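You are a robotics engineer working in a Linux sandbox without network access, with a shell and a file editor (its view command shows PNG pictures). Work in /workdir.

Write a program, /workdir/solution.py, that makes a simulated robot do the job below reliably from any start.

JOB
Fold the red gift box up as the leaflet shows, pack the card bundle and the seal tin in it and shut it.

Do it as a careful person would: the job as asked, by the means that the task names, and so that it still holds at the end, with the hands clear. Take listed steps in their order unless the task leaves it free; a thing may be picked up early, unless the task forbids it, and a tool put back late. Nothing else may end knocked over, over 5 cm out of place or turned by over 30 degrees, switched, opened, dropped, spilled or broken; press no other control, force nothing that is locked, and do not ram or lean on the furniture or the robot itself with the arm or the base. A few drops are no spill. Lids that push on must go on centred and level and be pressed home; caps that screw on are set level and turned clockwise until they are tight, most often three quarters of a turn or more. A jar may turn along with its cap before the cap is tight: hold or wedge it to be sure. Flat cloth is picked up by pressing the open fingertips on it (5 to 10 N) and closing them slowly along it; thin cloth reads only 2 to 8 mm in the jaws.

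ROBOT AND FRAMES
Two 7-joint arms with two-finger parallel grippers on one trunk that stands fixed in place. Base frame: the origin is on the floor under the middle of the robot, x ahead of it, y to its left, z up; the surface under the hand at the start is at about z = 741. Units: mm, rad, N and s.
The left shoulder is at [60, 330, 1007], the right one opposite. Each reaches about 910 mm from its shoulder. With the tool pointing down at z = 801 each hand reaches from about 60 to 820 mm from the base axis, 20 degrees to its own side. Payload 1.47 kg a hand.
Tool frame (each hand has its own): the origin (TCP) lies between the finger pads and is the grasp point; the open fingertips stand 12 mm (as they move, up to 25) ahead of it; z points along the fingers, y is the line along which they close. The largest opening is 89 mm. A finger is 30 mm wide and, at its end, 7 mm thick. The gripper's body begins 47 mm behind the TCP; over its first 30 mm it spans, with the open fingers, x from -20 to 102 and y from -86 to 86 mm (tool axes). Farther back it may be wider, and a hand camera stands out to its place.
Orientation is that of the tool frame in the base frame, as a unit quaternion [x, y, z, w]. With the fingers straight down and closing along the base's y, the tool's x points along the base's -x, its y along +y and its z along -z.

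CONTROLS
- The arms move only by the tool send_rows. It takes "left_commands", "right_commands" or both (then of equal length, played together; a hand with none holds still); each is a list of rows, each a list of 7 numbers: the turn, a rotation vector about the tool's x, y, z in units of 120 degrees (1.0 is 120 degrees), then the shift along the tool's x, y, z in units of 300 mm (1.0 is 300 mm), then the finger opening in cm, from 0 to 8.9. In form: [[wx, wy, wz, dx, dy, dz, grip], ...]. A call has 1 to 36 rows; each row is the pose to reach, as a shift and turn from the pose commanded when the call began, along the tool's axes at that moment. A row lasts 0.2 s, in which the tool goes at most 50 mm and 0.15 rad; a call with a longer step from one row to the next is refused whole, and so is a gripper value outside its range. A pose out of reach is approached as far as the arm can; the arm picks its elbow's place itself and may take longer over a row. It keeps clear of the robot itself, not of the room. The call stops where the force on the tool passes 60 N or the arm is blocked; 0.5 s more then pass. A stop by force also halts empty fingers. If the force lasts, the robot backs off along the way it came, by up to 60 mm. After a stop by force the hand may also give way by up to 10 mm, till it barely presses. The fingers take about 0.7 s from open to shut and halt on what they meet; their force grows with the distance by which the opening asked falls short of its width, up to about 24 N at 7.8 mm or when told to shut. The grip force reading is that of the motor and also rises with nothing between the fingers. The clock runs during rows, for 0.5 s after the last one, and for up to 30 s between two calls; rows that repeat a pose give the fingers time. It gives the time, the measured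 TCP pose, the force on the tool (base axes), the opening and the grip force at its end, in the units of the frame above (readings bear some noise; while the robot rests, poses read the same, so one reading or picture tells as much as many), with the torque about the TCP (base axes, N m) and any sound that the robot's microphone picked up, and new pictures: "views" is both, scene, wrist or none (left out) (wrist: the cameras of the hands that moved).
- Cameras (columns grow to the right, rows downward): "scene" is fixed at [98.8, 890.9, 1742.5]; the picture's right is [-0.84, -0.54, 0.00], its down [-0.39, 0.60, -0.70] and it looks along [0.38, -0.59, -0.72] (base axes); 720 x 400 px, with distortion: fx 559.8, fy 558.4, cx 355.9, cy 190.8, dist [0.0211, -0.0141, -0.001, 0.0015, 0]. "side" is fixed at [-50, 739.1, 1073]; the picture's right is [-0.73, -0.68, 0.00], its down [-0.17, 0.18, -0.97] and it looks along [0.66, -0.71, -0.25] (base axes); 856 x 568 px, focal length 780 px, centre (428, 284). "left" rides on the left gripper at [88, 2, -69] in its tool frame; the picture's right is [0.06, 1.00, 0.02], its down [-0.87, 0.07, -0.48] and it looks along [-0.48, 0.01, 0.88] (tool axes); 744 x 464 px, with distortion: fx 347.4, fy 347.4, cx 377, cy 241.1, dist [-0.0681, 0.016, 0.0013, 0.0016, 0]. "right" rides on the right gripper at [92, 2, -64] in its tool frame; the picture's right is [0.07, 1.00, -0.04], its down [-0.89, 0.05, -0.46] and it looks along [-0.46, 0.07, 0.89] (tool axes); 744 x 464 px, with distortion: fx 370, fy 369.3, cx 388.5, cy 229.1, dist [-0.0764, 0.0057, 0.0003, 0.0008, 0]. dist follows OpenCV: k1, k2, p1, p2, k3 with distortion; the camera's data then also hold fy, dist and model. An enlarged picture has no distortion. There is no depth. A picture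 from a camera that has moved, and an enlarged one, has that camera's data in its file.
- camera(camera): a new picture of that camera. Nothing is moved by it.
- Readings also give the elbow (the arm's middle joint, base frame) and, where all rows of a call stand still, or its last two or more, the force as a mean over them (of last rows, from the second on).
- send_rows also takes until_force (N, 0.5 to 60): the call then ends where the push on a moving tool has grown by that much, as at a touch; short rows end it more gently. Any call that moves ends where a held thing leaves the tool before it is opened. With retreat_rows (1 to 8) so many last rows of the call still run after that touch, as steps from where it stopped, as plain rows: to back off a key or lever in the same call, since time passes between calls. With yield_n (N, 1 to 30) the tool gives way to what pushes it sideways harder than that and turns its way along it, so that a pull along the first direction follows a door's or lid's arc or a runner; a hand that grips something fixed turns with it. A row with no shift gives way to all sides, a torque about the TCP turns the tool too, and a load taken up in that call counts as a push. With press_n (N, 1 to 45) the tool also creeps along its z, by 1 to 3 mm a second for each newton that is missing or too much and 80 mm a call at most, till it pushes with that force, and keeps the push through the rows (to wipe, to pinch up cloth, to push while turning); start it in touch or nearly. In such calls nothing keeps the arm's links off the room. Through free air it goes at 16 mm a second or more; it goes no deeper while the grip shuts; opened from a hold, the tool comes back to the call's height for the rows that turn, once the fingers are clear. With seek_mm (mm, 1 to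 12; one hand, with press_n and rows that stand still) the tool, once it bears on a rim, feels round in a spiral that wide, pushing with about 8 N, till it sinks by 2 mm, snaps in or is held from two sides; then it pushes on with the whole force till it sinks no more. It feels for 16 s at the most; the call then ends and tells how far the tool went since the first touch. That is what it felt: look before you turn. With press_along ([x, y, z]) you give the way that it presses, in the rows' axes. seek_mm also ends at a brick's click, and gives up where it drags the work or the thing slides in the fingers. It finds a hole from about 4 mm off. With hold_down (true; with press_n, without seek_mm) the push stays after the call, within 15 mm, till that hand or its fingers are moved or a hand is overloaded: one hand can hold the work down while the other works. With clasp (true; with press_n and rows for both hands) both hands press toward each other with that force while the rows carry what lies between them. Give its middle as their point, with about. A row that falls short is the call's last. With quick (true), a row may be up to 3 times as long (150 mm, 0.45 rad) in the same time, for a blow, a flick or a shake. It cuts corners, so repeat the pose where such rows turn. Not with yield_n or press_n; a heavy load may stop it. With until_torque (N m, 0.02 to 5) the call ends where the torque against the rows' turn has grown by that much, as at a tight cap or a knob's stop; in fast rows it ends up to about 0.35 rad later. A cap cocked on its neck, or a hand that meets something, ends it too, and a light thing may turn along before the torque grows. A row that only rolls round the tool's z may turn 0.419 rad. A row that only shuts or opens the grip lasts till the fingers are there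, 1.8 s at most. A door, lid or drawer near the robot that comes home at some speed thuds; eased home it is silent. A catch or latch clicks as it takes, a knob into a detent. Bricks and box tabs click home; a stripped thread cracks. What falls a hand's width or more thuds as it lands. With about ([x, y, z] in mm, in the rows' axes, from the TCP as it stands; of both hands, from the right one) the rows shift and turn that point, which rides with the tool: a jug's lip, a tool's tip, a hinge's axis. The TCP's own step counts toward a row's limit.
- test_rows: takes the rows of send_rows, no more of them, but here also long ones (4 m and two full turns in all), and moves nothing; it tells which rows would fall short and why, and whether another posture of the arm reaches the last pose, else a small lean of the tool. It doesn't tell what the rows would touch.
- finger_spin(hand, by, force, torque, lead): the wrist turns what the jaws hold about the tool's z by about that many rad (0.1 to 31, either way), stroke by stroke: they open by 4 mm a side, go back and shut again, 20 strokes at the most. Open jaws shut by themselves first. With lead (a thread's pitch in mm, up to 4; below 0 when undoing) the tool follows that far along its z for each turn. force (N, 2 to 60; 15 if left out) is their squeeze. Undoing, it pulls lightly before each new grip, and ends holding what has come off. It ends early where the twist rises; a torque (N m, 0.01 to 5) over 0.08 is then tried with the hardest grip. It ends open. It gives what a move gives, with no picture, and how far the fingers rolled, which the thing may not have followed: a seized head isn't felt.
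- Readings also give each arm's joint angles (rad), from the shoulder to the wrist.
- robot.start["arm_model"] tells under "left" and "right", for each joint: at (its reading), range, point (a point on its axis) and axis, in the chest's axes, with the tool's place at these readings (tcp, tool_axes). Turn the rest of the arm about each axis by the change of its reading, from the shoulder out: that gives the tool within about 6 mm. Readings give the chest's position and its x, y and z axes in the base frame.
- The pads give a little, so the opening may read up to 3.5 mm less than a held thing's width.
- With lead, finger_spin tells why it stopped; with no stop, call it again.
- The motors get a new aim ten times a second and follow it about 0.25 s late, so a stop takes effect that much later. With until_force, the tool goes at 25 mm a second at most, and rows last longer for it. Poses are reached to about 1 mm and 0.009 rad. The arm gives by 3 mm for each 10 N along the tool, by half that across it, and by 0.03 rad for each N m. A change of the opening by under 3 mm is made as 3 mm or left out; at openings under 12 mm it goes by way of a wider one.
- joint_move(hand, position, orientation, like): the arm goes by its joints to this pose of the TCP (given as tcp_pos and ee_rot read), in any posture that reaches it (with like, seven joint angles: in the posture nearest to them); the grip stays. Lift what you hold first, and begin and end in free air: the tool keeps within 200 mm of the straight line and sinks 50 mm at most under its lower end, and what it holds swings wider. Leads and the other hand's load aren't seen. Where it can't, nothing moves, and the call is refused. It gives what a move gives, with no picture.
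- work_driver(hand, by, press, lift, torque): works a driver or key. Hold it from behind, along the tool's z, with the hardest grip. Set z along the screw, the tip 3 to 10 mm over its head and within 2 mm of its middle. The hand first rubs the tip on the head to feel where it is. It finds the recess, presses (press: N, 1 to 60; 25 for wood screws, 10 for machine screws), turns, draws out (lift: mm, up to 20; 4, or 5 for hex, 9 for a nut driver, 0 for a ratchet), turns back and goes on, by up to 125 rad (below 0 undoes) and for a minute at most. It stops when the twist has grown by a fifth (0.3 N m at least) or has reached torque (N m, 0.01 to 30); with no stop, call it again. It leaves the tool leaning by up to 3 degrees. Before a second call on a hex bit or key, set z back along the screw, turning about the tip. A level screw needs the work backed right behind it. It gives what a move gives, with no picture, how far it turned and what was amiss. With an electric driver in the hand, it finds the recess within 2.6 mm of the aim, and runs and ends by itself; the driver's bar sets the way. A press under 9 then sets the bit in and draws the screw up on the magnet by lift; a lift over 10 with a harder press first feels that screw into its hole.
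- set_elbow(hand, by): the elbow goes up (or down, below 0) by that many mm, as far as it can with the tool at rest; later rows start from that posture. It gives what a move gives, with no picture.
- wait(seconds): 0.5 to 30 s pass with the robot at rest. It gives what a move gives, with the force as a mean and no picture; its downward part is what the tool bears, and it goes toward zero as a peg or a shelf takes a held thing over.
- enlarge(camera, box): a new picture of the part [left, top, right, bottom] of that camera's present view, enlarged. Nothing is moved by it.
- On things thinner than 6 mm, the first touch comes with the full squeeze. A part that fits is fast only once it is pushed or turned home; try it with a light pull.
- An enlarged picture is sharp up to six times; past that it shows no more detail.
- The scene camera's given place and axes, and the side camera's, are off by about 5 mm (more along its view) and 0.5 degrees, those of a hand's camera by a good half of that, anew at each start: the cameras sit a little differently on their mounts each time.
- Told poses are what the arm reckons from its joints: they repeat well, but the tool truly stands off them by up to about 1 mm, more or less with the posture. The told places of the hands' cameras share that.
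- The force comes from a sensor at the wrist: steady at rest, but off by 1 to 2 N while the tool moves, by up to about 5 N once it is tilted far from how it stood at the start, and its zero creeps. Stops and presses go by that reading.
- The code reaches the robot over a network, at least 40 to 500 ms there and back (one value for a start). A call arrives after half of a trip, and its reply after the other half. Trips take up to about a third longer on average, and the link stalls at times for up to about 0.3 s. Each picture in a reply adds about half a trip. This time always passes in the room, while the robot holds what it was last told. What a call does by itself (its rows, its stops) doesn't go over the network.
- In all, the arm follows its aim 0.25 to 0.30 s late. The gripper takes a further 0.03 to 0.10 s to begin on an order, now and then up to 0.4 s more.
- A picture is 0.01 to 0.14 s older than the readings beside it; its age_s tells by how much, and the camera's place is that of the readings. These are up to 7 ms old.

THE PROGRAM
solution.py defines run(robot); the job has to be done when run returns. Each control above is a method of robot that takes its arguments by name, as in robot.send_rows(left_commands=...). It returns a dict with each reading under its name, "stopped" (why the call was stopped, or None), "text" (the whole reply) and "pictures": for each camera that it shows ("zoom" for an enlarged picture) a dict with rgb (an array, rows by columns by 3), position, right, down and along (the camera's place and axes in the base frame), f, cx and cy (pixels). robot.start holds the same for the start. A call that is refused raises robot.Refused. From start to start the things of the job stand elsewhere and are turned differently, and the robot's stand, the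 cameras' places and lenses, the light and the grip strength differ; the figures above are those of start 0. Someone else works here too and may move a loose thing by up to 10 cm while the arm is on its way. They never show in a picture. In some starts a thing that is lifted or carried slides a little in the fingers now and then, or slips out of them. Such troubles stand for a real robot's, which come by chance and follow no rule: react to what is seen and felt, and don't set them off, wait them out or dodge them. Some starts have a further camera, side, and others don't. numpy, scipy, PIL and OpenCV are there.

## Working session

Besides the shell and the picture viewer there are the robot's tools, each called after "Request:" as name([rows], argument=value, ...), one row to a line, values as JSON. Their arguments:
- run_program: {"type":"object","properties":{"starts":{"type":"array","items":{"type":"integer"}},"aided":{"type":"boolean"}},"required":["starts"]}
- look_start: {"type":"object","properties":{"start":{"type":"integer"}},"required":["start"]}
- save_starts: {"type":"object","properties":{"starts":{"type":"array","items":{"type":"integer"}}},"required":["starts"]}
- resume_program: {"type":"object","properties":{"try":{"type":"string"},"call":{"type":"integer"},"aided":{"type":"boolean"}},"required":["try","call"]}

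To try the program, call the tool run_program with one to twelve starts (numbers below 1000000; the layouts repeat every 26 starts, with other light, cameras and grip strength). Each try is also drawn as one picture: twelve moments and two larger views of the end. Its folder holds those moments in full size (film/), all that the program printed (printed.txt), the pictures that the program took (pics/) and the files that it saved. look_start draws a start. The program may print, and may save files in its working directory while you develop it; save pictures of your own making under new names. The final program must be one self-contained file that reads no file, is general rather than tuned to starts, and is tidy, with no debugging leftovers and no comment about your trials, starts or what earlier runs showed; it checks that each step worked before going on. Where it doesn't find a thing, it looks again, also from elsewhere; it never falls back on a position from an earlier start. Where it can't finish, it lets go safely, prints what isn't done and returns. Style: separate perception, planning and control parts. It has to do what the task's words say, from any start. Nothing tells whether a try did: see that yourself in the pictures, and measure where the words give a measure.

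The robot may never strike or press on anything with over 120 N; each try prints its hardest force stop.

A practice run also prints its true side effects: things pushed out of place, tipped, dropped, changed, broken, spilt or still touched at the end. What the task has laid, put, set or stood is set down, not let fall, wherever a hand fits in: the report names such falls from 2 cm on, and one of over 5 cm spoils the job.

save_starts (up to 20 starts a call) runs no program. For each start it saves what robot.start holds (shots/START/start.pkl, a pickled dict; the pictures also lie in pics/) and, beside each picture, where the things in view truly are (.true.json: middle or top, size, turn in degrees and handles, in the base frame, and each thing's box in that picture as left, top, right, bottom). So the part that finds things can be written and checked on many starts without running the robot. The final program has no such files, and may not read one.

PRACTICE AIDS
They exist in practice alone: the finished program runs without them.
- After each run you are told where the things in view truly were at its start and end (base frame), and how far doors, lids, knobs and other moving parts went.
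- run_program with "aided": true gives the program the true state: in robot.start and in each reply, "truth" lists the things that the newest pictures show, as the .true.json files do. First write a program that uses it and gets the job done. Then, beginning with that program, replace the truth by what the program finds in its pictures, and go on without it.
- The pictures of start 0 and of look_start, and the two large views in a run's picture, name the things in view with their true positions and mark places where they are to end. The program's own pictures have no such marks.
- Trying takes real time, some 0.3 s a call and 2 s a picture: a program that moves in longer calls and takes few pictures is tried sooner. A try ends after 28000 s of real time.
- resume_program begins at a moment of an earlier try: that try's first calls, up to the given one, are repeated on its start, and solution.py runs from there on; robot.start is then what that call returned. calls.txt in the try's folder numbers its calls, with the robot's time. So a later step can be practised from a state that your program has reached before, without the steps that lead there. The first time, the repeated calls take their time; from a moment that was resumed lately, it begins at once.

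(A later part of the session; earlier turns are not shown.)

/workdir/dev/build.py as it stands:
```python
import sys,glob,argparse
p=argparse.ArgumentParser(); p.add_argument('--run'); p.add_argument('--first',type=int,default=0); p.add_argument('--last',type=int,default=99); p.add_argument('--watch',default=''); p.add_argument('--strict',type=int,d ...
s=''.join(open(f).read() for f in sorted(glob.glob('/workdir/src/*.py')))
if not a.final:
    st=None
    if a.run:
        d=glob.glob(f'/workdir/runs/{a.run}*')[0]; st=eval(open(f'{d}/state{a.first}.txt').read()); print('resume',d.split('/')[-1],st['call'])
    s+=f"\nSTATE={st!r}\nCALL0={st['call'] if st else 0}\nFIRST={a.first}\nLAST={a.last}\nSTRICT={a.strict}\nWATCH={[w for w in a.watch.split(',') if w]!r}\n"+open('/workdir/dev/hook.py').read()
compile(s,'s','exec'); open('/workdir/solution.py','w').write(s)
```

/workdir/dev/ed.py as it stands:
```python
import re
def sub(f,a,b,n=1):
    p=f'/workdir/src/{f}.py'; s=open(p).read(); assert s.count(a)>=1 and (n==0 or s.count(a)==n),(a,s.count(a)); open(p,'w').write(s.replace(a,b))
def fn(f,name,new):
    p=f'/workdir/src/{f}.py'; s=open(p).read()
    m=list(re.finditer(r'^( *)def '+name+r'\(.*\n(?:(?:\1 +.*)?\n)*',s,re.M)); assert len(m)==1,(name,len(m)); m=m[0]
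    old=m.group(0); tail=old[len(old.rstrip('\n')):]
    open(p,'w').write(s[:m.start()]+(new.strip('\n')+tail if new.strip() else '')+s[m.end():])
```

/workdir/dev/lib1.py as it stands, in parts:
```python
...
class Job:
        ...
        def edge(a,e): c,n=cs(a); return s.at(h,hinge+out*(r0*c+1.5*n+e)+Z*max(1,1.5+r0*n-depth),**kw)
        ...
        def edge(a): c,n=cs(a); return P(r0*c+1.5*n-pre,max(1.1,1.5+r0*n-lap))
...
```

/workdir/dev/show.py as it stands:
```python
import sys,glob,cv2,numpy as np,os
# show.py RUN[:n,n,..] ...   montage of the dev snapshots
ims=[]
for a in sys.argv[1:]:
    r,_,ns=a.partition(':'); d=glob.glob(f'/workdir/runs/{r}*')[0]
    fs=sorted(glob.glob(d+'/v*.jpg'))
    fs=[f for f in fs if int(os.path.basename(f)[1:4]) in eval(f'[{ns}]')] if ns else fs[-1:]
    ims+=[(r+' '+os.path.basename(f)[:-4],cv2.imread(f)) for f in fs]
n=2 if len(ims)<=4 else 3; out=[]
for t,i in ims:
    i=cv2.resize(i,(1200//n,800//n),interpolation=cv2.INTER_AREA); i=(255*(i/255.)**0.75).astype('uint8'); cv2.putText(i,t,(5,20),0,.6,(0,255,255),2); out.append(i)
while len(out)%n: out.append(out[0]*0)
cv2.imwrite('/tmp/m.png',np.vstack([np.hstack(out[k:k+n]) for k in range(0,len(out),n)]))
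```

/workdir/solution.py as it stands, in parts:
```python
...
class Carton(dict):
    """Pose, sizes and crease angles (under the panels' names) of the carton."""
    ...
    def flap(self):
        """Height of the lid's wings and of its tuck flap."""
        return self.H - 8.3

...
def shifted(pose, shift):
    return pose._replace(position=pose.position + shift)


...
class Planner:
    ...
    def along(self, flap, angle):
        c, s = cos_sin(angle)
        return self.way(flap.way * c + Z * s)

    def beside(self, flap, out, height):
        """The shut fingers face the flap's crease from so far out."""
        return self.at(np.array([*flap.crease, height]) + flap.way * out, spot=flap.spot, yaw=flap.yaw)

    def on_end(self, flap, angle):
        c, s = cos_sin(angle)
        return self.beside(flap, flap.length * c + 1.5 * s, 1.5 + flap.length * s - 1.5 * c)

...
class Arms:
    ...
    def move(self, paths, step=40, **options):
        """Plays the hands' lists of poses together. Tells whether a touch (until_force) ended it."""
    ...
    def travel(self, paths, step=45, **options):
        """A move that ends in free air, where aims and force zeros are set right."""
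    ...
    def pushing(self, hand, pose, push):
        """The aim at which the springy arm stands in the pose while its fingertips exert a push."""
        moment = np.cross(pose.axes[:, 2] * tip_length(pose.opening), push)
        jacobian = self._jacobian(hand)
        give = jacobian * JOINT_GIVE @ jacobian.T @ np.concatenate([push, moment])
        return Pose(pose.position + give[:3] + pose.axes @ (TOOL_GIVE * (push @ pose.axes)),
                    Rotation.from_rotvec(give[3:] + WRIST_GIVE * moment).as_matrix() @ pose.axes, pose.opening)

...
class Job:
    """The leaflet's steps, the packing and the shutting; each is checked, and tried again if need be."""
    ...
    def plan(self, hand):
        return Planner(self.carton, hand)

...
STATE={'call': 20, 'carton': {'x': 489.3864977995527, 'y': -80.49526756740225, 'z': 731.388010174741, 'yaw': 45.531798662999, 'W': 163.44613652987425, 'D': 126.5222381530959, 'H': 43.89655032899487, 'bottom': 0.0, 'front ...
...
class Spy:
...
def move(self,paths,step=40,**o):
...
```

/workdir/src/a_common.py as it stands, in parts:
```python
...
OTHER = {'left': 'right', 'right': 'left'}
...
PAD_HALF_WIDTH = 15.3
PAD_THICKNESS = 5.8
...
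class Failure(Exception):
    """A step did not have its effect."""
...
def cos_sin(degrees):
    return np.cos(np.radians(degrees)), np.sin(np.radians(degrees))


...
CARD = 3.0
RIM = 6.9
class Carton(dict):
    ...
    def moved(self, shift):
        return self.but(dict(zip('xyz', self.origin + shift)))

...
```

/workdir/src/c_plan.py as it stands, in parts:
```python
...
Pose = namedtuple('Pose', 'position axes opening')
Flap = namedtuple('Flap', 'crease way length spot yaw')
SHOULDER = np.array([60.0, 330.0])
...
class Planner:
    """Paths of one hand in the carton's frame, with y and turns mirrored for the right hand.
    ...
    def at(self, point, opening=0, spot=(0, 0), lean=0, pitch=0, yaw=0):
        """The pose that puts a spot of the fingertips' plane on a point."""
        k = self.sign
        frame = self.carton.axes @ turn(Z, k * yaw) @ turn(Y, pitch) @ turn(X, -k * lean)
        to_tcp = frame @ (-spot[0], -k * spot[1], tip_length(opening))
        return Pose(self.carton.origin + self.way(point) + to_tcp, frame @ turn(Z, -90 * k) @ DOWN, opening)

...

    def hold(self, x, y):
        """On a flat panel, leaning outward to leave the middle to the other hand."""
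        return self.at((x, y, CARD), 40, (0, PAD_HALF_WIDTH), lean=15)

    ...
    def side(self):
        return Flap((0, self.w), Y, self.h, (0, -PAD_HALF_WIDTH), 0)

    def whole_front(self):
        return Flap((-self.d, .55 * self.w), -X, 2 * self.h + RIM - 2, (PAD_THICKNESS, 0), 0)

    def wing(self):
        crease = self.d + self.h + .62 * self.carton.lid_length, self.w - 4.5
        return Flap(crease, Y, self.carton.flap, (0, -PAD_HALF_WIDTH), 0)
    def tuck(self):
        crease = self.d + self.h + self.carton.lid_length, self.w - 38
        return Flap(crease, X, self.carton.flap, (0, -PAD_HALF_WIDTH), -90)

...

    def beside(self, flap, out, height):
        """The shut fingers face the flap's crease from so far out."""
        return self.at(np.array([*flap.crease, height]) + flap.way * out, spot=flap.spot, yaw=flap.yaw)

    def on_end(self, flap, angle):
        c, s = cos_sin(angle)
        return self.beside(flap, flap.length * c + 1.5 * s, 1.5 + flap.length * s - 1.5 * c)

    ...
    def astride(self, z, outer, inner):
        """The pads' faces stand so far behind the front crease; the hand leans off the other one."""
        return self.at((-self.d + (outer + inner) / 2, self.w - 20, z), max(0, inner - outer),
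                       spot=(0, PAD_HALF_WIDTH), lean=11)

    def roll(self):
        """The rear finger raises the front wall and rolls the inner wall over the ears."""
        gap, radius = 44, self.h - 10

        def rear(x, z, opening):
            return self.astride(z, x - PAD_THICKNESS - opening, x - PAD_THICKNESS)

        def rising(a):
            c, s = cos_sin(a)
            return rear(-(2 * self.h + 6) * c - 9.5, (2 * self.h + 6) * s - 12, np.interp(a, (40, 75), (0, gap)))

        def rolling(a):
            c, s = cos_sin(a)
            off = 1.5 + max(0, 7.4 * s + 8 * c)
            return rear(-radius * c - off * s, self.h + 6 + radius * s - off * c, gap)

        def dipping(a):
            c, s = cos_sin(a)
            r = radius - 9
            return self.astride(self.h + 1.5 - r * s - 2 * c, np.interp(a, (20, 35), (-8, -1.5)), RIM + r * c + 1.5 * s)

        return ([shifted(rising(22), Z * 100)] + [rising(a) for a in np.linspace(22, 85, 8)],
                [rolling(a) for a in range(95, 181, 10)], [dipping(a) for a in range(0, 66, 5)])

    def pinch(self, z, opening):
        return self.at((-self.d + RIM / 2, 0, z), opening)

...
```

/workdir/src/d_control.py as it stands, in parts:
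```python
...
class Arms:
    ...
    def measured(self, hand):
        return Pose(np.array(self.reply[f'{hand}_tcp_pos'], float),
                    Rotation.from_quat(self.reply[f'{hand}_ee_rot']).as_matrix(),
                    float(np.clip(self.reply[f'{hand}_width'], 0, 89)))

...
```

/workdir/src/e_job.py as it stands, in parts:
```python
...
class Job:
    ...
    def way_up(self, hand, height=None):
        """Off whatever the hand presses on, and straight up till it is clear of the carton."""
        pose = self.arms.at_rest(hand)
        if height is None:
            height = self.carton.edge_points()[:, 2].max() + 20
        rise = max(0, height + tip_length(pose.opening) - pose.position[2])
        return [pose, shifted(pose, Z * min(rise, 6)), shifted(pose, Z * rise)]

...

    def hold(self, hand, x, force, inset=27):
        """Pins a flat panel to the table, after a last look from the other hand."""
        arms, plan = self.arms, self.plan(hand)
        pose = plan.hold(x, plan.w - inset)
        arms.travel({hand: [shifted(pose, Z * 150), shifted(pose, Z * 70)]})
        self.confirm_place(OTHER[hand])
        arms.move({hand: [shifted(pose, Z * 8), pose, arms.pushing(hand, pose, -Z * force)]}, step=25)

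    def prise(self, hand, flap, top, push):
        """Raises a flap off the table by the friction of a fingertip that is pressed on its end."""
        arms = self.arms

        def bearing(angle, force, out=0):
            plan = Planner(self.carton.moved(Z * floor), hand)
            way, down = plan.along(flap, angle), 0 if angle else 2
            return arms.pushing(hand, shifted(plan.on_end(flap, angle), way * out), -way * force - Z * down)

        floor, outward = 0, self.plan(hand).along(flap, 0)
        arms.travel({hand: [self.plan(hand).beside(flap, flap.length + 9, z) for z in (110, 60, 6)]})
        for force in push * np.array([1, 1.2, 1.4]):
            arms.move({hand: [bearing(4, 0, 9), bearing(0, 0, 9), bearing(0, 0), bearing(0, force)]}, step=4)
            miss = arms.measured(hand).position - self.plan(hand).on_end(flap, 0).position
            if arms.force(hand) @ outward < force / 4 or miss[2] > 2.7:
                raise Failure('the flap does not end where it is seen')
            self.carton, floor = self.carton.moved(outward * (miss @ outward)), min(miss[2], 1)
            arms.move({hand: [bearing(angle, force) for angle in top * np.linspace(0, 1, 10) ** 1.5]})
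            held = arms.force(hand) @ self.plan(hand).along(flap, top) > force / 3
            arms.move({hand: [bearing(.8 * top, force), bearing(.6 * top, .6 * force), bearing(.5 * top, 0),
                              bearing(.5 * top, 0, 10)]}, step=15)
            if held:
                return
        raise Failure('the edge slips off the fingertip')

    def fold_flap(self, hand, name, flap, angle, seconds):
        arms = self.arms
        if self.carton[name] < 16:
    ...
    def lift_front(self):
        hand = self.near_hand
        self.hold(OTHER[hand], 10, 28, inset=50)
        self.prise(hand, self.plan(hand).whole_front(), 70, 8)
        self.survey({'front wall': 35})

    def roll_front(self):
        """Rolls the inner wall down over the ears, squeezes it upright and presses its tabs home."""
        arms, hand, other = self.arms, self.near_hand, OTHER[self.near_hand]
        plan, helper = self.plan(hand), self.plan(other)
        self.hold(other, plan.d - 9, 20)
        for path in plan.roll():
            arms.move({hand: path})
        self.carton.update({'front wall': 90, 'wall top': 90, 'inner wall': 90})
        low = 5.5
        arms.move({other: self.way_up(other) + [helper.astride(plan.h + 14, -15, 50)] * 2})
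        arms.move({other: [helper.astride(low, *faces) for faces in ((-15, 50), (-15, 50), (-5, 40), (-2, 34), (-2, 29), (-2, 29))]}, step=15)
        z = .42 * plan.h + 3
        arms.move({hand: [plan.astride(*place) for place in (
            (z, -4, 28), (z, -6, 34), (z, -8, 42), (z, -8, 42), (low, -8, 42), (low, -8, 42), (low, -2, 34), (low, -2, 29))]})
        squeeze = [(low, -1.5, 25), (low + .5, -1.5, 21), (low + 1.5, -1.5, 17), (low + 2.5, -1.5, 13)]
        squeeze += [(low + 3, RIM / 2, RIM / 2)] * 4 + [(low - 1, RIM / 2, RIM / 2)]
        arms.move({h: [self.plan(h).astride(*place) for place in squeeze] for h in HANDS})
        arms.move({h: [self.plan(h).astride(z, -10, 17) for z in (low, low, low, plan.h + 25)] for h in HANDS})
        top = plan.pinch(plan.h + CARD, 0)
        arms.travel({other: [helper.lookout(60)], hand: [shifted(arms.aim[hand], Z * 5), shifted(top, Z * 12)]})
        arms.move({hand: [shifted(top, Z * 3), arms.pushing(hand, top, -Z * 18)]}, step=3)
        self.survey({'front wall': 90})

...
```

```bash
cd /workdir && python - <<'EOF'
import sys; sys.path.insert(0,'dev')
from ed import *
sub('c_plan',"2 * self.h + RIM - 2, (PAD_THICKNESS, 0), 0)","2 * self.h + RIM, (0, PAD_HALF_WIDTH), -90)")
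sub('e_job',"whole_front(), 70, 8","whole_front(), 66, 9")
EOF
python dev/build.py --run 033_start2 --first 6 --watch roll_front
```

```text
resume 033_start2 75
```

Request:
resume_program(try="033_start2", call=75, aided=true)

```text
start 2: the program ran to its end; ended at 210 s after 15 calls; force stops 0; side effects: gift box is still touched; picture: runs/034_start2/film.png
truly, at the start (base frame, mm): red gift box middle [489.0, -80.0, 733.0], turned -44.0 degrees; card bundle middle [466.0, 249.0, 740.0], turned -122.0 degrees; red gift box inside top [491.0, -78.0, 735.0], turned -44.0 degrees; seal tin middle [559.0, -235.0, 741.0], turned -93.0 degrees; red gift box inner wall middle [394.0, -176.0, 733.0], turned to 0.0 degrees (shut 90.0, open 0.0); red gift box wall top middle [412.0, -158.0, 733.0], turned to -0.0 degrees (shut 90.0, open 0.0); red gift box front wall middle [430.0, -140.0, 733.0], turned to -0.0 degrees (shut 90.0, open 0.0); red gift box right front ear middle [501.0, -215.0, 733.0], turned to -0.0 degrees (shut 90.0, open 0.0); red gift box left front ear middle [353.0, -70.0, 733.0], turned to -0.0 degrees (shut 90.0, open 0.0); red gift box right side middle [563.0, -152.0, 733.0], turned to 0.0 degrees (shut 90.0, open 0.0); red gift box left back ear middle [475.0, 53.0, 733.0], turned to 0.0 degrees (shut 90.0, open 0.0); red gift box left lid wing middle [541.0, 105.0, 733.0], turned to 0.0 degrees (shut 90.0, open 0.0); red gift box left side middle [416.0, -7.0, 733.0], turned to 0.0 degrees (shut 90.0, open 0.0); red gift box back wall middle [549.0, -19.0, 733.0], turned to -0.0 degrees (shut 90.0, open 0.0); red gift box right back ear middle [622.0, -92.0, 733.0], turned to 0.0 degrees (shut 90.0, open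 0.0); red gift box lid middle [605.0, 38.0, 733.0], turned to -0.0 degrees (shut 90.0, open 0.0)
truly, at the end (base frame, mm): red gift box middle [489.0, 0.0, 733.0], turned -89.0 degrees; card bundle middle [466.0, 249.0, 740.0], turned -122.0 degrees; red gift box inside top [491.0, 0.0, 735.0], turned -89.0 degrees; seal tin middle [559.0, -235.0, 741.0], turned -93.0 degrees; red gift box left side middle [488.0, 84.0, 755.0], turned to 82.2 degrees (shut 90.0, open 0.0); red gift box left front ear middle [427.0, 55.0, 759.0], turned to 86.9 degrees (shut 90.0, open 0.0); red gift box back wall middle [574.0, 1.0, 733.0], turned to 0.0 degrees (shut 90.0, open 0.0); red gift box inner wall middle [354.0, -2.0, 734.0], turned to -0.6 degrees (shut 90.0, open 0.0); red gift box left back ear middle [572.0, 89.0, 754.0], turned to -9.5 degrees (shut 90.0, open 0.0); red gift box front wall middle [404.0, -1.0, 734.0], turned to 0.6 degrees (shut 90.0, open 0.0); red gift box right front ear middle [428.0, -56.0, 759.0], turned to 87.2 degrees (shut 90.0, open 0.0); red gift box right side middle [490.0, -85.0, 755.0], turned to 82.2 degrees (shut 90.0, open 0.0); red gift box wall top middle [378.0, -1.0, 734.0], turned to -0.5 degrees (shut 90.0, open 0.0); red gift box right back ear middle [574.0, -88.0, 754.0], turned to -10.8 degrees (shut 90.0, open 0.0); red gift box lid middle [654.0, 2.0, 733.0], turned to -0.0 degrees (shut 90.0, open 0.0); red gift box left lid wing middle [655.0, 95.0, 733.0], turned to 0.0 degrees (shut 90.0, open 0.0)
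truly, parts that move: red gift box inner wall turns from 90 (shut) to 0 (open) degrees: 0 at the start, -0.6 to 0 on the way, -0.6 at the end; red gift box wall top turns from 90 (shut) to 0 (open) degrees: -0 at the start, -0.5 to -0 on the way, -0.5 at the end; red gift box front wall turns from 90 (shut) to 0 (open) degrees: -0 at the start, -0 to 0.6 on the way, 0.6 at the end; red gift box right front ear turns from 90 (shut) to 0 (open) degrees: -0 at the start, -24.7 to 153.5 on the way, 87.2 at the end; red gift box left front ear turns from 90 (shut) to 0 (open) degrees: -0 at the start, -23.1 to 153.4 on the way, 86.9 at the end; red gift box right side turns from 90 (shut) to 0 (open) degrees: 0 at the start, 0 to 144.7 on the way, 82.2 at the end; red gift box left back ear turns from 90 (shut) to 0 (open) degrees: 0 at the start, -23 to 0 on the way, -9.5 at the end; red gift box left lid wing turns from 90 (shut) to 0 (open) degrees: 0 at the start, 0 to 0 on the way, 0 at the end
END False the front wall
```

```bash
cd /workdir && sed -n '/== 6/,$p' runs/034_start2/log.txt | grep -v 'prise+19' | cut -c1-100
```

```text
== 6 the front wall call 75 t 170.0 real 0
  . 76 hold+4 l[10.2 17.3 76.5] F[0.1 0.1 0.6] w40
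  > 78 hold+6 l[11.2 17.4  7. ] F[-1.3  1.4 28.8] w36
  . 79 prise+10 r[-181.9  -45.4    5.2] F[-0.2  0.1  0. ] w0
  > 80 prise+12 r[-172.8  -45.2    0.3] F[-7.9 -0.9  3.2] w0
  > 81 prise+17 r[-117.9  -46.3   85.4] F[-0.1  0.  -0.3] w0
  > 83 prise+12 r[-172.6  -45.1    0.3] F[-7.3 -0.1  0.5] w0
  > 84 prise+17 r[-118.2  -46.5   84.7] F[-0.1  0.2 -0.1] w0
  > 86 prise+12 r[-172.3  -45.8    0.2] F[-8.9 -0.8  1.6] w0
  > 87 prise+17 r[-117.8  -47.2   83.6] F[-0.1 -0.2 -0.3] w0
 FAILURE the edge slips off the fingertip
 EXC RuntimeError('failure')
  # 90 box[488.8  -0.7  -0.1] err[-0.2 -0.7 -1.1] ls=82 lfe=87 lbe=-10 rs=82 rfe=87 rbe=-11
END False the front wall t 209.2 real 87
```

```bash
cd /workdir && python - <<'EOF'
import sys; sys.path.insert(0,'dev')
from ed import *
sub('c_plan',"(-self.d, .55 * self.w), -X, 2 * self.h + RIM,","(-self.d, 0), -X, 2 * self.h + RIM - 2,")
sub('e_job',"self.hold(OTHER[hand], 10, 28, inset=50)","self.hold(OTHER[hand], 40, 28)")
sub('e_job',", inset=27",""); sub('e_job',"plan.w - inset","plan.w - 27")
EOF
python dev/build.py --run 033_start2 --first 6 --watch roll_front
```

```text
resume 033_start2 75
```

Request:
resume_program(try="033_start2", call=75, aided=true)

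```text
start 2: the program ran to its end; ended at 205 s after 13 calls; force stops 0; side effects: gift box is still touched; gift box back is still touched; picture: runs/035_start2/film.png
truly, at the start (base frame, mm): red gift box middle [489.0, -80.0, 733.0], turned -44.0 degrees; card bundle middle [466.0, 249.0, 740.0], turned -122.0 degrees; red gift box inside top [491.0, -78.0, 735.0], turned -44.0 degrees; seal tin middle [559.0, -235.0, 741.0], turned -93.0 degrees; red gift box inner wall middle [394.0, -176.0, 733.0], turned to 0.0 degrees (shut 90.0, open 0.0); red gift box wall top middle [412.0, -158.0, 733.0], turned to -0.0 degrees (shut 90.0, open 0.0); red gift box front wall middle [430.0, -140.0, 733.0], turned to -0.0 degrees (shut 90.0, open 0.0); red gift box right front ear middle [501.0, -215.0, 733.0], turned to -0.0 degrees (shut 90.0, open 0.0); red gift box left front ear middle [353.0, -70.0, 733.0], turned to -0.0 degrees (shut 90.0, open 0.0); red gift box right side middle [563.0, -152.0, 733.0], turned to 0.0 degrees (shut 90.0, open 0.0); red gift box left back ear middle [475.0, 53.0, 733.0], turned to 0.0 degrees (shut 90.0, open 0.0); red gift box left lid wing middle [541.0, 105.0, 733.0], turned to 0.0 degrees (shut 90.0, open 0.0); red gift box left side middle [416.0, -7.0, 733.0], turned to 0.0 degrees (shut 90.0, open 0.0); red gift box back wall middle [549.0, -19.0, 733.0], turned to -0.0 degrees (shut 90.0, open 0.0); red gift box right back ear middle [622.0, -92.0, 733.0], turned to 0.0 degrees (shut 90.0, open 0.0); red gift box lid middle [605.0, 38.0, 733.0], turned to -0.0 degrees (shut 90.0, open 0.0)
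truly, at the end (base frame, mm): red gift box middle [489.0, -1.0, 733.0], turned -90.0 degrees; card bundle middle [466.0, 249.0, 740.0], turned -122.0 degrees; red gift box inside top [491.0, -1.0, 735.0], turned -90.0 degrees; seal tin middle [559.0, -235.0, 741.0], turned -93.0 degrees; red gift box inner wall middle [361.0, -2.0, 765.0], turned to 1.2 degrees (shut 90.0, open 0.0); red gift box left side middle [488.0, 84.0, 755.0], turned to 82.2 degrees (shut 90.0, open 0.0); red gift box wall top middle [383.0, -1.0, 753.0], turned to 1.2 degrees (shut 90.0, open 0.0); red gift box left back ear middle [572.0, 88.0, 754.0], turned to -9.5 degrees (shut 90.0, open 0.0); red gift box back wall middle [574.0, 0.0, 733.0], turned to 0.0 degrees (shut 90.0, open 0.0); red gift box front wall middle [406.0, -1.0, 743.0], turned to 24.8 degrees (shut 90.0, open 0.0); red gift box left front ear middle [427.0, 54.0, 759.0], turned to 86.9 degrees (shut 90.0, open 0.0); red gift box right front ear middle [428.0, -57.0, 759.0], turned to 87.2 degrees (shut 90.0, open 0.0); red gift box lid middle [654.0, 0.0, 733.0], turned to -0.0 degrees (shut 90.0, open 0.0); red gift box right side middle [490.0, -85.0, 755.0], turned to 82.2 degrees (shut 90.0, open 0.0); red gift box left lid wing middle [656.0, 93.0, 733.0], turned to 0.0 degrees (shut 90.0, open 0.0); red gift box right back ear middle [574.0, -89.0, 754.0], turned to -10.8 degrees (shut 90.0, open 0.0)
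truly, parts that move: red gift box inner wall turns from 90 (shut) to 0 (open) degrees: 0 at the start, 0 to 9.3 on the way, 1.2 at the end; red gift box wall top turns from 90 (shut) to 0 (open) degrees: -0 at the start, -0.2 to 10.5 on the way, 1.2 at the end; red gift box front wall turns from 90 (shut) to 0 (open) degrees: -0 at the start, -0 to 55.4 on the way, 24.8 at the end; red gift box right front ear turns from 90 (shut) to 0 (open) degrees: -0 at the start, -0 to 87.3 on the way, 87.2 at the end; red gift box left front ear turns from 90 (shut) to 0 (open) degrees: -0 at the start, -0 to 86.9 on the way, 86.9 at the end; red gift box right side turns from 90 (shut) to 0 (open) degrees: 0 at the start, 0 to 82.2 on the way, 82.2 at the end; red gift box left back ear turns from 90 (shut) to 0 (open) degrees: 0 at the start, -9.5 to 0 on the way, -9.5 at the end; red gift box left lid wing turns from 90 (shut) to 0 (open) degrees: 0 at the start, 0 to 0 on the way, 0 at the end
END False the front wall
```

```bash
cd /workdir && sed -n '/== 6/,$p' runs/035_start2/log.txt | cut -c1-100
```

```text
== 6 the front wall call 75 t 170.0 real 0
  . 76 hold+4 l[40. 40. 77.] F[0.1 0.2 0.2] w40
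  > 78 hold+6 l[41.4 39.8  6.3] F[-1.9 -0.3 28.5] w41
  . 79 prise+10 r[-180.    -0.9    6.1] F[-0.2  0.1 -0.2] w0
  > 80 prise+12 r[-169.4    0.3    0.3] F[-5.6  0.2  3.8] w0
  > 81 prise+17 r[-116.9   -2.1   82.2] F[0. 0. 0.] w0
  > 82 prise+19 r[-165.4    0.2   55.4] F[ 0.1 -0.2 -0.1] w0
  > 83 prise+12 r[-170.4    0.2    0.5] F[-9.3 -0.5  3.8] w0
  > 84 prise+17 r[-117.8   -1.8   82. ] F[-2.5  1.1  1.6] w0
  > 85 prise+19 r[-166.3    0.    55.8] F[ 0.2  0.  -0.1] w0
  > 86 prise+12 r[-164.1   -0.4    0.6] F[-0.2 -0.1  0.1] w0
 FAILURE the flap does not end where it is seen
 EXC RuntimeError('failure')
  # 88 box[489.5  -0.7  -0.1] err[ 0.5  0.3 -0.1] fw=25 ls=82 lfe=87 lbe=-10 rs=82 rfe=87 rbe=-11
END False the front wall t 203.4 real 78
```

```bash
cd /workdir && cat > dev/x1.py <<'EOF'

def run(robot):
    global SPY
    SPY=s=Spy(robot); J=s.job=Job(s); J.carton=Carton(STATE['carton']); arms=J.arms
    hand='right'; plan=J.plan(hand); flap=plan.whole_front()
    J.hold('left',40,28)
    def bearing(angle, force, out=0):
        way, down = plan.along(flap, angle), 0 if angle else 2
        return arms.pushing(hand, shifted(plan.on_end(flap, angle), way * out), -way * force - Z * down)
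    arms.travel({hand: [plan.beside(flap, flap.length + 9, z) for z in (110, 60, 6)]})
    arms.move({hand: [bearing(4, 0, 9), bearing(0, 0, 9), bearing(0, 0), bearing(0, 8,-1)]}, step=4)
    for a in (.01,.6,1.2,1.8,2.4,3,4,6,9,13,18,24,30,38,46,54):
        arms.move({hand:[bearing(a,8,-1)]})
EOF
python dev/build.py --run 033_start2 --first 6 && cat dev/x1.py >> solution.py
```

```text
resume 033_start2 75
```

Request:
resume_program(try="033_start2", call=75, aided=false)

```text
start 2: the program ran to its end; ended at 202 s after 21 calls; force stops 0; side effects: gift box is still touched; gift box back is still touched; picture: runs/036_start2/film.png
truly, at the start (base frame, mm): red gift box middle [489.0, -80.0, 733.0], turned -44.0 degrees; card bundle middle [466.0, 249.0, 740.0], turned -122.0 degrees; red gift box inside top [491.0, -78.0, 735.0], turned -44.0 degrees; seal tin middle [559.0, -235.0, 741.0], turned -93.0 degrees; red gift box inner wall middle [394.0, -176.0, 733.0], turned to 0.0 degrees (shut 90.0, open 0.0); red gift box wall top middle [412.0, -158.0, 733.0], turned to -0.0 degrees (shut 90.0, open 0.0); red gift box front wall middle [430.0, -140.0, 733.0], turned to -0.0 degrees (shut 90.0, open 0.0); red gift box right front ear middle [501.0, -215.0, 733.0], turned to -0.0 degrees (shut 90.0, open 0.0); red gift box left front ear middle [353.0, -70.0, 733.0], turned to -0.0 degrees (shut 90.0, open 0.0); red gift box right side middle [563.0, -152.0, 733.0], turned to 0.0 degrees (shut 90.0, open 0.0); red gift box left back ear middle [475.0, 53.0, 733.0], turned to 0.0 degrees (shut 90.0, open 0.0); red gift box left lid wing middle [541.0, 105.0, 733.0], turned to 0.0 degrees (shut 90.0, open 0.0); red gift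 box left side middle [416.0, -7.0, 733.0], turned to 0.0 degrees (shut 90.0, open 0.0); red gift box back wall middle [549.0, -19.0, 733.0], turned to -0.0 degrees (shut 90.0, open 0.0); red gift box right back ear middle [622.0, -92.0, 733.0], turned to 0.0 degrees (shut 90.0, open 0.0); red gift box lid middle [605.0, 38.0, 733.0], turned to -0.0 degrees (shut 90.0, open 0.0)
truly, at the end (base frame, mm): red gift box middle [489.0, 0.0, 733.0], turned -90.0 degrees; card bundle middle [466.0, 249.0, 740.0], turned -122.0 degrees; red gift box inside top [490.0, 0.0, 735.0], turned -90.0 degrees; seal tin middle [559.0, -235.0, 741.0], turned -93.0 degrees; red gift box left side middle [489.0, 84.0, 755.0], turned to 82.2 degrees (shut 90.0, open 0.0); red gift box left back ear middle [573.0, 88.0, 754.0], turned to -9.5 degrees (shut 90.0, open 0.0); red gift box back wall middle [574.0, 0.0, 733.0], turned to 0.0 degrees (shut 90.0, open 0.0); red gift box inner wall middle [353.0, 0.0, 734.0], turned to 0.3 degrees (shut 90.0, open 0.0); red gift box wall top middle [378.0, 0.0, 733.0], turned to 0.1 degrees (shut 90.0, open 0.0); red gift box left front ear middle [427.0, 55.0, 759.0], turned to 86.9 degrees (shut 90.0, open 0.0); red gift box front wall middle [404.0, 0.0, 733.0], turned to 0.0 degrees (shut 90.0, open 0.0); red gift box right front ear middle [428.0, -56.0, 759.0], turned to 87.2 degrees (shut 90.0, open 0.0); red gift box lid middle [654.0, 0.0, 733.0], turned to -0.0 degrees (shut 90.0, open 0.0); red gift box right side middle [489.0, -85.0, 755.0], turned to 82.2 degrees (shut 90.0, open 0.0); red gift box left lid wing middle [656.0, 93.0, 733.0], turned to 0.0 degrees (shut 90.0, open 0.0); red gift box right back ear middle [573.0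, -89.0, 754.0], turned to -10.8 degrees (shut 90.0, open 0.0)
truly, parts that move: red gift box inner wall turns from 90 (shut) to 0 (open) degrees: 0 at the start, 0 to 6 on the way, 0.3 at the end; red gift box wall top turns from 90 (shut) to 0 (open) degrees: -0 at the start, -0 to 7 on the way, 0.1 at the end; red gift box front wall turns from 90 (shut) to 0 (open) degrees: -0 at the start, -0 to 11.1 on the way, 0 at the end; red gift box right front ear turns from 90 (shut) to 0 (open) degrees: -0 at the start, -0 to 87.3 on the way, 87.2 at the end; red gift box left front ear turns from 90 (shut) to 0 (open) degrees: -0 at the start, -0 to 86.9 on the way, 86.9 at the end; red gift box right side turns from 90 (shut) to 0 (open) degrees: 0 at the start, 0 to 82.2 on the way, 82.2 at the end; red gift box left back ear turns from 90 (shut) to 0 (open) degrees: 0 at the start, -9.5 to 0 on the way, -9.5 at the end; red gift box left lid wing turns from 90 (shut) to 0 (open) degrees: 0 at the start, 0 to 0 on the way, 0 at the end
```

```bash
cd /workdir && cut -c1-100 runs/036_start2/log.txt | tail -17
```

```text
  > 80 run+9 r[-169.     0.3    0.2] F[-7.2 -1.1  3.1] w0
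  > 81 run+11 r[-168.9    0.1    0.2] F[-6.5 -0.8  0.8] w0
  > 82 run+11 r[-168.6    0.1    1. ] F[-6.2 -0.4  0.1] w0
  > 83 run+11 r[-168.6    0.     2. ] F[-6.1 -0.3  0. ] w0
  > 84 run+11 r[-168.4    0.1    2.5] F[-5.4 -1.4  0. ] w0
  > 85 run+11 r[-168.2    0.1    4.3] F[-4.4  0.  -0.3] w0
  > 86 run+11 r[-168.1    0.1    5.2] F[-4.  -1.3  0. ] w0
  > 87 run+11 r[-168.1    0.1    6.3] F[-4.6 -0.2 -0.1] w0
  > 88 run+11 r[-167.6   -0.     9.5] F[-4.6  0.  -0.1] w0
  > 89 run+11 r[-166.9    0.1   14.2] F[-4.1  0.3  0. ] w0
  > 90 run+11 r[-165.7    0.1   20.2] F[-4.   0.1 -0.1] w0
  > 91 run+11 r[-163.4   -0.2   28.1] F[-3.7 -0.3 -0.1] w0
  > 92 run+11 r[-158.8   -0.3   37.1] F[ 0.4 -0.2  0. ] w0
  > 93 run+11 r[-154.9   -0.4   45.5] F[0.1 0.  0.1] w0
  > 94 run+11 r[-148.2   -1.    55.8] F[ 0.   0.  -0.1] w0
  > 95 run+11 r[-140.7   -0.5   65.2] F[0.1 0.  0.1] w0
  > 96 run+11 r[-131.7   -0.5   72.6] F[-0.2  0.   0.1] w0
```

```bash
cd /workdir && python - <<'EOF'
import sys; sys.path.insert(0,'dev')
from ed import *
sub('c_plan',"'crease way length spot yaw')","'crease way length yaw by_side', defaults=(0, False))")
sub('c_plan',", (0, -PAD_HALF_WIDTH), 0)",")",2); sub('c_plan',"self.carton.flap, (0, -PAD_HALF_WIDTH), -90)","self.carton.flap, yaw=-90)")
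fn('c_plan','whole_front','''
    def whole_front(self):
        """It is taken by its side edge, as its three creases would bow under a push on its end."""
        return Flap((-self.d, self.w - 4.5), -X, 2 * self.h - 12, by_side=True)
''')
fn('c_plan','along','''
    def edge_normal(self, flap, angle):
        c, s = cos_sin(angle)
        return self.way(Y if flap.by_side else flap.way * c + Z * s)
''')
fn('c_plan','beside','''
    def beside(self, flap, out, height):
        """The shut fingers' narrow side faces the flap's edge, so far out from the crease."""
        point = np.array([*flap.crease, height]) + flap.way * out
        return self.at(point, spot=(PAD_THICKNESS * flap.by_side, -PAD_HALF_WIDTH), yaw=flap.yaw)
''')
sub('c_plan','def on_end','def on_edge')
fn('e_job','prise','''
    def prise(self, hand, flap, top, push):
        """Raises a flap off the table by the friction of a fingertip that is pressed on its edge."""
        arms = self.arms

        def bearing(angle, force, out=0):
            plan = Planner(self.carton.moved(Z * floor), hand)
            way, down = plan.edge_normal(flap, angle), 0 if angle else 2
            return arms.pushing(hand, shifted(plan.on_edge(flap, angle), way * out), -way * force - Z * down)

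        floor, outward = 0, self.plan(hand).edge_normal(flap, 0)
        start = shifted(self.plan(hand).on_edge(flap, 0), outward * 8)
        arms.travel({hand: [shifted(start, Z * z) for z in (110, 60, 6)]})
        for force in push + np.array([0, 2.5, 5]):
            arms.move({hand: [bearing(4, 0, 8), bearing(0, 0, 8), bearing(0, 0), bearing(0, force)]}, step=4)
            miss = arms.measured(hand).position - self.plan(hand).on_edge(flap, 0).position
            if arms.force(hand) @ outward < force / 4 or miss[2] > 2.7:
                raise Failure('the edge is not where it is seen')
            self.carton, floor = self.carton.moved(outward * (miss @ outward)), min(miss[2], 1)
            arms.move({hand: [bearing(angle, force) for angle in top * np.linspace(0, 1, top // 4) ** 1.5]})
            held = arms.force(hand) @ self.plan(hand).edge_normal(flap, top) > 1.8
            arms.move({hand: [bearing(.8 * top, force), bearing(.6 * top, .6 * force), bearing(.5 * top, 0),
                              bearing(.5 * top, 0, 10)]}, step=15)
            if held:
                return
        raise Failure('the edge slips off the fingertip')
''')
sub('e_job',"self.hold(OTHER[hand], 40, 28)","self.hold(OTHER[hand], 58 - self.carton.D / 2, 32, 60)")
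sub('e_job',"whole_front(), 66, 9","whole_front(), 80, 9")
sub('e_job',"def hold(self, hand, x, force):","def hold(self, hand, x, force, opening=40):"); sub('e_job',"plan.hold(x, plan.w - 27)","plan.hold(x, opening)")
sub('c_plan',"def hold(self, x, y):","def hold(self, x, opening):"); sub('c_plan',"(x, y, CARD), 40,","(x, self.w - 27, CARD), opening,")
EOF
python dev/build.py --run 033_start2 --first 6 --watch roll_front
```

```text
resume 033_start2 75
```

Request:
resume_program(try="033_start2", call=75, aided=true)

```text
start 2: the program ran to its end; ended at 242 s after 41 calls; force stops 0; side effects: none; picture: runs/037_start2/film.png
truly, at the start (base frame, mm): red gift box middle [489.0, -80.0, 733.0], turned -44.0 degrees; card bundle middle [466.0, 249.0, 740.0], turned -122.0 degrees; red gift box inside top [491.0, -78.0, 735.0], turned -44.0 degrees; seal tin middle [559.0, -235.0, 741.0], turned -93.0 degrees; red gift box inner wall middle [394.0, -176.0, 733.0], turned to 0.0 degrees (shut 90.0, open 0.0); red gift box wall top middle [412.0, -158.0, 733.0], turned to -0.0 degrees (shut 90.0, open 0.0); red gift box front wall middle [430.0, -140.0, 733.0], turned to -0.0 degrees (shut 90.0, open 0.0); red gift box right front ear middle [501.0, -215.0, 733.0], turned to -0.0 degrees (shut 90.0, open 0.0); red gift box left front ear middle [353.0, -70.0, 733.0], turned to -0.0 degrees (shut 90.0, open 0.0); red gift box right side middle [563.0, -152.0, 733.0], turned to 0.0 degrees (shut 90.0, open 0.0); red gift box left back ear middle [475.0, 53.0, 733.0], turned to 0.0 degrees (shut 90.0, open 0.0); red gift box left lid wing middle [541.0, 105.0, 733.0], turned to 0.0 degrees (shut 90.0, open 0.0); red gift box left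 side middle [416.0, -7.0, 733.0], turned to 0.0 degrees (shut 90.0, open 0.0); red gift box back wall middle [549.0, -19.0, 733.0], turned to -0.0 degrees (shut 90.0, open 0.0); red gift box right back ear middle [622.0, -92.0, 733.0], turned to 0.0 degrees (shut 90.0, open 0.0); red gift box lid middle [605.0, 38.0, 733.0], turned to -0.0 degrees (shut 90.0, open 0.0)
truly, at the end (base frame, mm): red gift box middle [520.0, -51.0, 733.0], turned -121.0 degrees; card bundle middle [466.0, 249.0, 740.0], turned -122.0 degrees; red gift box inside top [522.0, -52.0, 735.0], turned -121.0 degrees; seal tin middle [559.0, -235.0, 741.0], turned -93.0 degrees; red gift box left back ear middle [638.0, -20.0, 755.0], turned to -9.5 degrees (shut 90.0, open 0.0); red gift box left side middle [564.0, 20.0, 755.0], turned to 85.4 degrees (shut 90.0, open 0.0); red gift box back wall middle [593.0, -95.0, 733.0], turned to -0.1 degrees (shut 90.0, open 0.0); red gift box right back ear middle [546.0, -169.0, 755.0], turned to -10.8 degrees (shut 90.0, open 0.0); red gift box left front ear middle [496.0, 28.0, 758.0], turned to 86.7 degrees (shut 90.0, open 0.0); red gift box lid middle [661.0, -137.0, 733.0], turned to 0.1 degrees (shut 90.0, open 0.0); red gift box inner wall middle [443.0, -3.0, 793.0], turned to 1.3 degrees (shut 90.0, open 0.0); red gift box right side middle [477.0, -122.0, 755.0], turned to 85.8 degrees (shut 90.0, open 0.0); red gift box left lid wing middle [712.0, -59.0, 734.0], turned to 0.6 degrees (shut 90.0, open 0.0); red gift box right front ear middle [440.0, -65.0, 757.0], turned to 87.0 degrees (shut 90.0, open 0.0); red gift box wall top middle [441.0, -2.0, 768.0], turned to 49.3 degrees (shut 90.0, open 0.0); red gift box right lid wing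 middle [615.0, -217.0, 733.0], turned to 0.1 degrees (shut 90.0, open 0.0)
truly, parts that move: red gift box inner wall turns from 90 (shut) to 0 (open) degrees: 0 at the start, 0 to 12.1 on the way, 1.3 at the end; red gift box wall top turns from 90 (shut) to 0 (open) degrees: -0 at the start, -0 to 90.5 on the way, 49.3 at the end; red gift box front wall turns from 90 (shut) to 0 (open) degrees: -0 at the start, -0 to 92.9 on the way, 45.8 at the end; red gift box right front ear turns from 90 (shut) to 0 (open) degrees: -0 at the start, -0 to 118.2 on the way, 87 at the end; red gift box left front ear turns from 90 (shut) to 0 (open) degrees: -0 at the start, -0 to 117.4 on the way, 86.7 at the end; red gift box right side turns from 90 (shut) to 0 (open) degrees: 0 at the start, 0 to 87.9 on the way, 85.8 at the end; red gift box left back ear turns from 90 (shut) to 0 (open) degrees: 0 at the start, -9.5 to 0 on the way, -9.5 at the end; red gift box left lid wing turns from 90 (shut) to 0 (open) degrees: 0 at the start, 0 to 0.6 on the way, 0.6 at the end
END False the inner wall
```

```bash
cd /workdir && grep -v '^  \. ' runs/037_start2/log.txt | cut -c1-130 | head -70
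```

```text
== 6 the front wall call 75 t 170.0 real 0
  > 78 hold+6 l[-5.  38.9  6.2] F[-0.8 -1.  28.9] w63
  > 80 prise+13 r[-145.2  -91.1    0.4] F[-0.2 -6.7  1.5] w0
  > 81 prise+18 r[-84.8 -91.1  77.7] F[ -5.  -11.    6.4] w0
  > 82 prise+20 r[-128.2 -102.    50.3] F[-0.3  0.1 -0.1] w0
  ~ 83 stopped in row 4 (left hand): the held thing left the tool
 S 86 share 0.90 box[486.    0.4  -0.7] err[-1.  -0.6  0.3] fw=32(32) ls=82(82) lfe=87(88) lbe=-10(0) rs=82(82) rfe=87(88) rbe=-11
== 7 the inner wall call 86 t 192.7 real 38
  > 89 hold+6 r[ 54.3 -38.4   6.6] F[-0.4  1.3 18.3] w42
  > 90 roll_front+6 l[-108.4   46.6   83.8] F[-0.5  0.1  0.7] w43
  # 92 box[486.    0.4  -0.7] err[-1.  -0.6  0.3] fw=78 wt=7 iw=6
  > 93 roll_front+6 l[-55.   46.3  59.7] F[ 0.4 -0.9  5.4] w45
  # 94 box[486.    0.4  -0.7] err[-1.  -0.6  0.3] fw=92 wt=43 iw=12 lfe=99 rfe=99
  > 95 roll_front+6 l[-52.3  45.5  32.9] F[-4.1  0.  18.2] w29
  # 96 box[486.    0.4  -0.7] err[-1.  -0.6  0.3] wt=58 iw=7 lfe=117 rfe=118
  ~ 97 stopped in row 4 (right hand): the held thing left the tool
  > 98 roll_front+9 r[-46.  -46.7  60.3] F[-0.1 -0.3 -0.1] w65
  # 99 box[486.    0.4  -0.7] err[ 6.  11.4 14.3] fw=89 wt=63 lfe=99 rfe=98
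  ~ 100 stopped in row 5 (left hand): the held thing left the tool
  > 101 roll_front+10 r[-47.3 -45.7  15. ] F[5.4 2.3 4.5] w64
  # 102 box[486.    0.4  -0.7] err[-3.   4.4  5.3] wt=71 iw=0 ls=85 lfe=94 rs=85 rfe=94
  > 103 roll_front+12 l[-46.7  45.8  13.6] F[-1.1  1.  12.9] w45
  # 104 box[486.    0.4  -0.7] err[-0.  10.4 14.3] fw=79 wt=85 iw=9 lfe=88 rfe=88
  > 105 roll_front+16 l[-57.5  45.5  12.7] F[-2.5 -0.1 14.1] w44 r[-59.7 -47.7   8.5] F[ 2.9 -3.   0.1] w51
  # 106 box[486.    0.4  -0.7] err[ 7.  12.4 14.3] fw=74 wt=90 ls=88 rs=88
  ~ 107 stopped in row 6 (left hand): the held thing left the tool
  > 108 roll_front+17 l[-59.6  46.7  71.4] F[ 0.1 -0.3  0.4] w27 r[-59.5 -46.4  72.4] F[0.9 0.6 2. ] w28
  # 109 box[486.    0.4  -0.7] err[-32.   43.4  28.3] fw=32 wt=58 iw=2 ls=85
  > 111 roll_front+20 l[-64.3   2.6  37.4] F[ 0.6 -0.8  0.1] w0
  # 112 box[486.    0.4  -0.7] err[-34.   51.4  30.3] fw=46 wt=49
 S 115 share 0.46 box[520.8 -50.5 -31.6] err[ 0.8  0.5 -0.6]
 RETRY the inner wall
 EXC RuntimeError('retry')
  # 116 box[520.8 -50.5 -31.6] err[ 0.8  0.5 -0.6]
END False the inner wall t 239.8 real 122
```

```bash
cd /workdir && python dev/show.py 037:92,94,96,99; grep -n -A1 -E '^(roll|r |arc|raise)' runs/028_start0/log.txt runs/02[0-7]*/log.txt | cut -c1-220 | tail -16
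```

```text
runs/028_start0/log.txt:93:raise | l [-13.8   1.1  90.3] F[0.9 0.3 0.6] w0.0 | r [-85.6  -0.8  30.4] F[-1.  -0.3 -0.2] w80.5
runs/028_start0/log.txt-94-## 22 raise t 421.8 [437, 20] -90 0 bw=90 llw=90 l=65 lf=48
--
runs/025_start0/log.txt:13:raise | l [ 42.8  10.3 154.9] F[0.9 0.4 0. ] w60.0 | r [-67.5 -51.   32. ] F[-0.6  0.  -0.3] w9.5
runs/025_start0/log.txt-14-## 4 raise t 393.8 [398, 28] -89 0 bw=90 fw=90 iw=95 l=22 rbe=90 rlw=101
--
runs/026_start0/log.txt:25:raise | l [ 30.5 101.3 239.9] F[0.1 0.1 0.1] w59.5 | r [-84.8   0.1  29.2] F[-0.4 -0.2  0.1] w80.5
runs/026_start0/log.txt-26-## 6 raise t 432.3 [480, 11] -89 0 bw=41 llw=101 ls=89
--
runs/027_start0/log.txt:25:raise | l [228.6  11.9 106.6] F[ 0.2  0.2 -0.3] w59.5 | r [-84.9  -0.2  29.3] F[-0.2 -0.2  0. ] w80.0 left hand out of reach, approached as far as the arm can: row 2 (row 2: the arm is stretche
runs/027_start0/log.txt-26-## 6 raise t 430.3 [480, 11] -90 0 llw=101 ls=89
```

View /tmp/m.png

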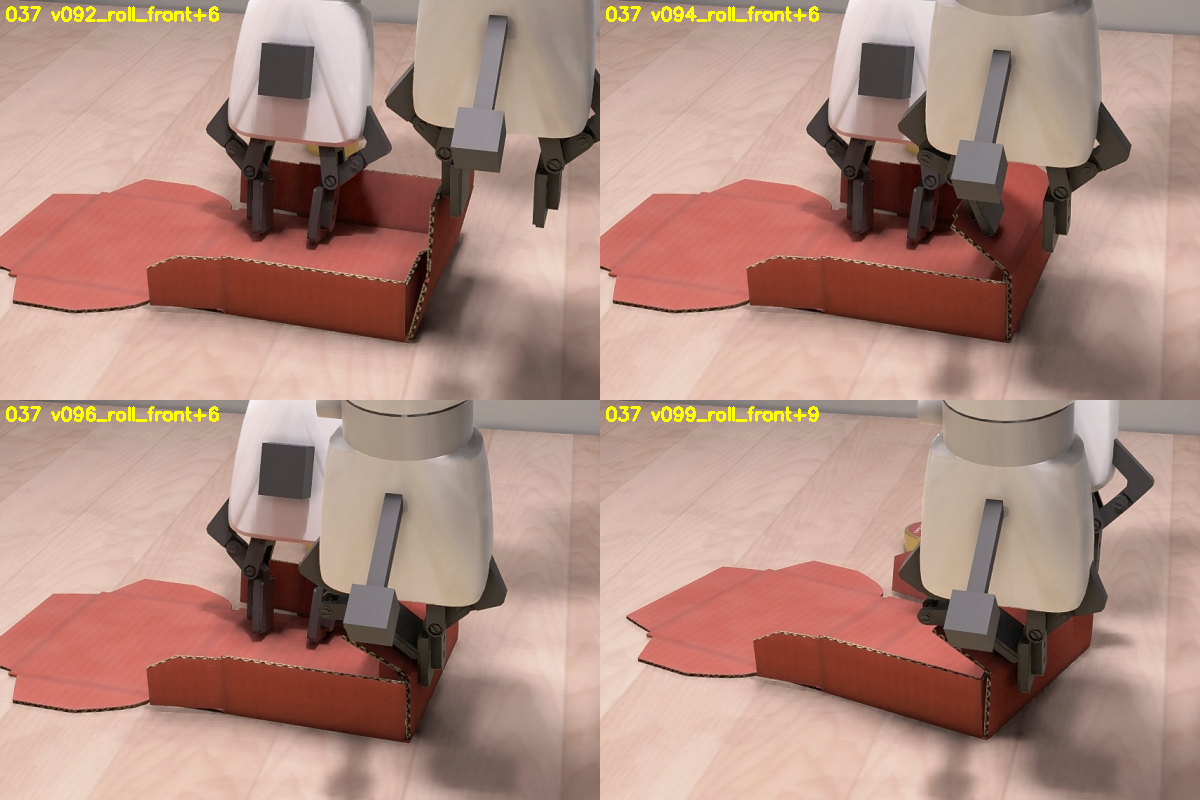

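```bash
cd /workdir && python - <<'EOF'
import sys; sys.path.insert(0,'dev')
from ed import *
sub('e_job',"self.hold(OTHER[hand], 58 - self.carton.D / 2, 32, 60)","self.hold(OTHER[hand], 40 - self.carton.D / 2, 36)")
sub('e_job',"whole_front(), 80, 9","whole_front(), 80, 7")
sub('e_job',"def hold(self, hand, x, force, opening=40):","def hold(self, hand, x, force):"); sub('e_job',"plan.hold(x, opening)","plan.hold(x)")
sub('c_plan',"def hold(self, x, opening):","def hold(self, x):"); sub('c_plan',"CARD), opening, (0, PAD","CARD), spot=(0, PAD")
fn('c_plan','roll','''
    def roll(self):
        """The backs of the shut fingers raise the front wall and lay the inner wall over the ears."""
        def backs(x, z):
            return self.astride(z, x - PAD_THICKNESS, x - PAD_THICKNESS)

        def rising(a):
            c, s = cos_sin(a)
            return backs(-(2 * self.h + 6) * c - 9.5, (2 * self.h + 6) * s - 12)

        def rolling(a):
            c, s = cos_sin(a)
            radius, off = self.h - np.interp(a, (95, 180), (12, 3)), 1.5 + max(0, 7.4 * s + 8 * c)
            return backs(-radius * c - off * s, self.h + 6 + radius * s - off * c)

        return ([shifted(rising(22), Z * 100)] + [rising(a) for a in np.linspace(22, 85, 8)]
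                + [rolling(a) for a in np.linspace(95, 180, 10)])

    def dip(self, angle, shut=False):
        """A fingertip takes the inner wall below the level; if open, the other one backs the front wall."""
        (c, s), radius = cos_sin(angle), self.h - 19
        x, z = RIM + radius * c + 1.5 * s, self.h + 1.5 - radius * s - 2 * c
        if shut:
            return self.astride(z - 3, x + PAD_THICKNESS - 2, x + PAD_THICKNESS - 2)
        return self.astride(z, np.interp(angle, (15, 35), (-9, -1.5)), x)
''')
sub('e_job','''        arms, hand, other = self.arms, self.near_hand, OTHER[self.near_hand]
        plan, helper = self.plan(hand), self.plan(other)
        self.hold(other, plan.d - 9, 20)
        for path in plan.roll():
            arms.move({hand: path})
''','''        arms, hand, other = self.arms, self.near_hand, OTHER[self.near_hand]
        plan, helper = self.plan(hand), self.plan(other)
        self.hold(hand, plan.d - 9, 20)
        arms.move({other: helper.roll()})
        arms.travel({hand: self.way_up(hand, plan.h + 25) + [shifted(plan.dip(0), Z * z) for z in (25, 25, 25, 12)]})
        arms.move({hand: [plan.dip(a) for a in range(0, 66, 5)],
                   other: [helper.dip(a, shut=True) for a in range(0, 26, 5)]}, step=5)
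''')
EOF
python dev/build.py --run 033_start2 --first 6 --watch roll_front
```

```text
resume 033_start2 75
```

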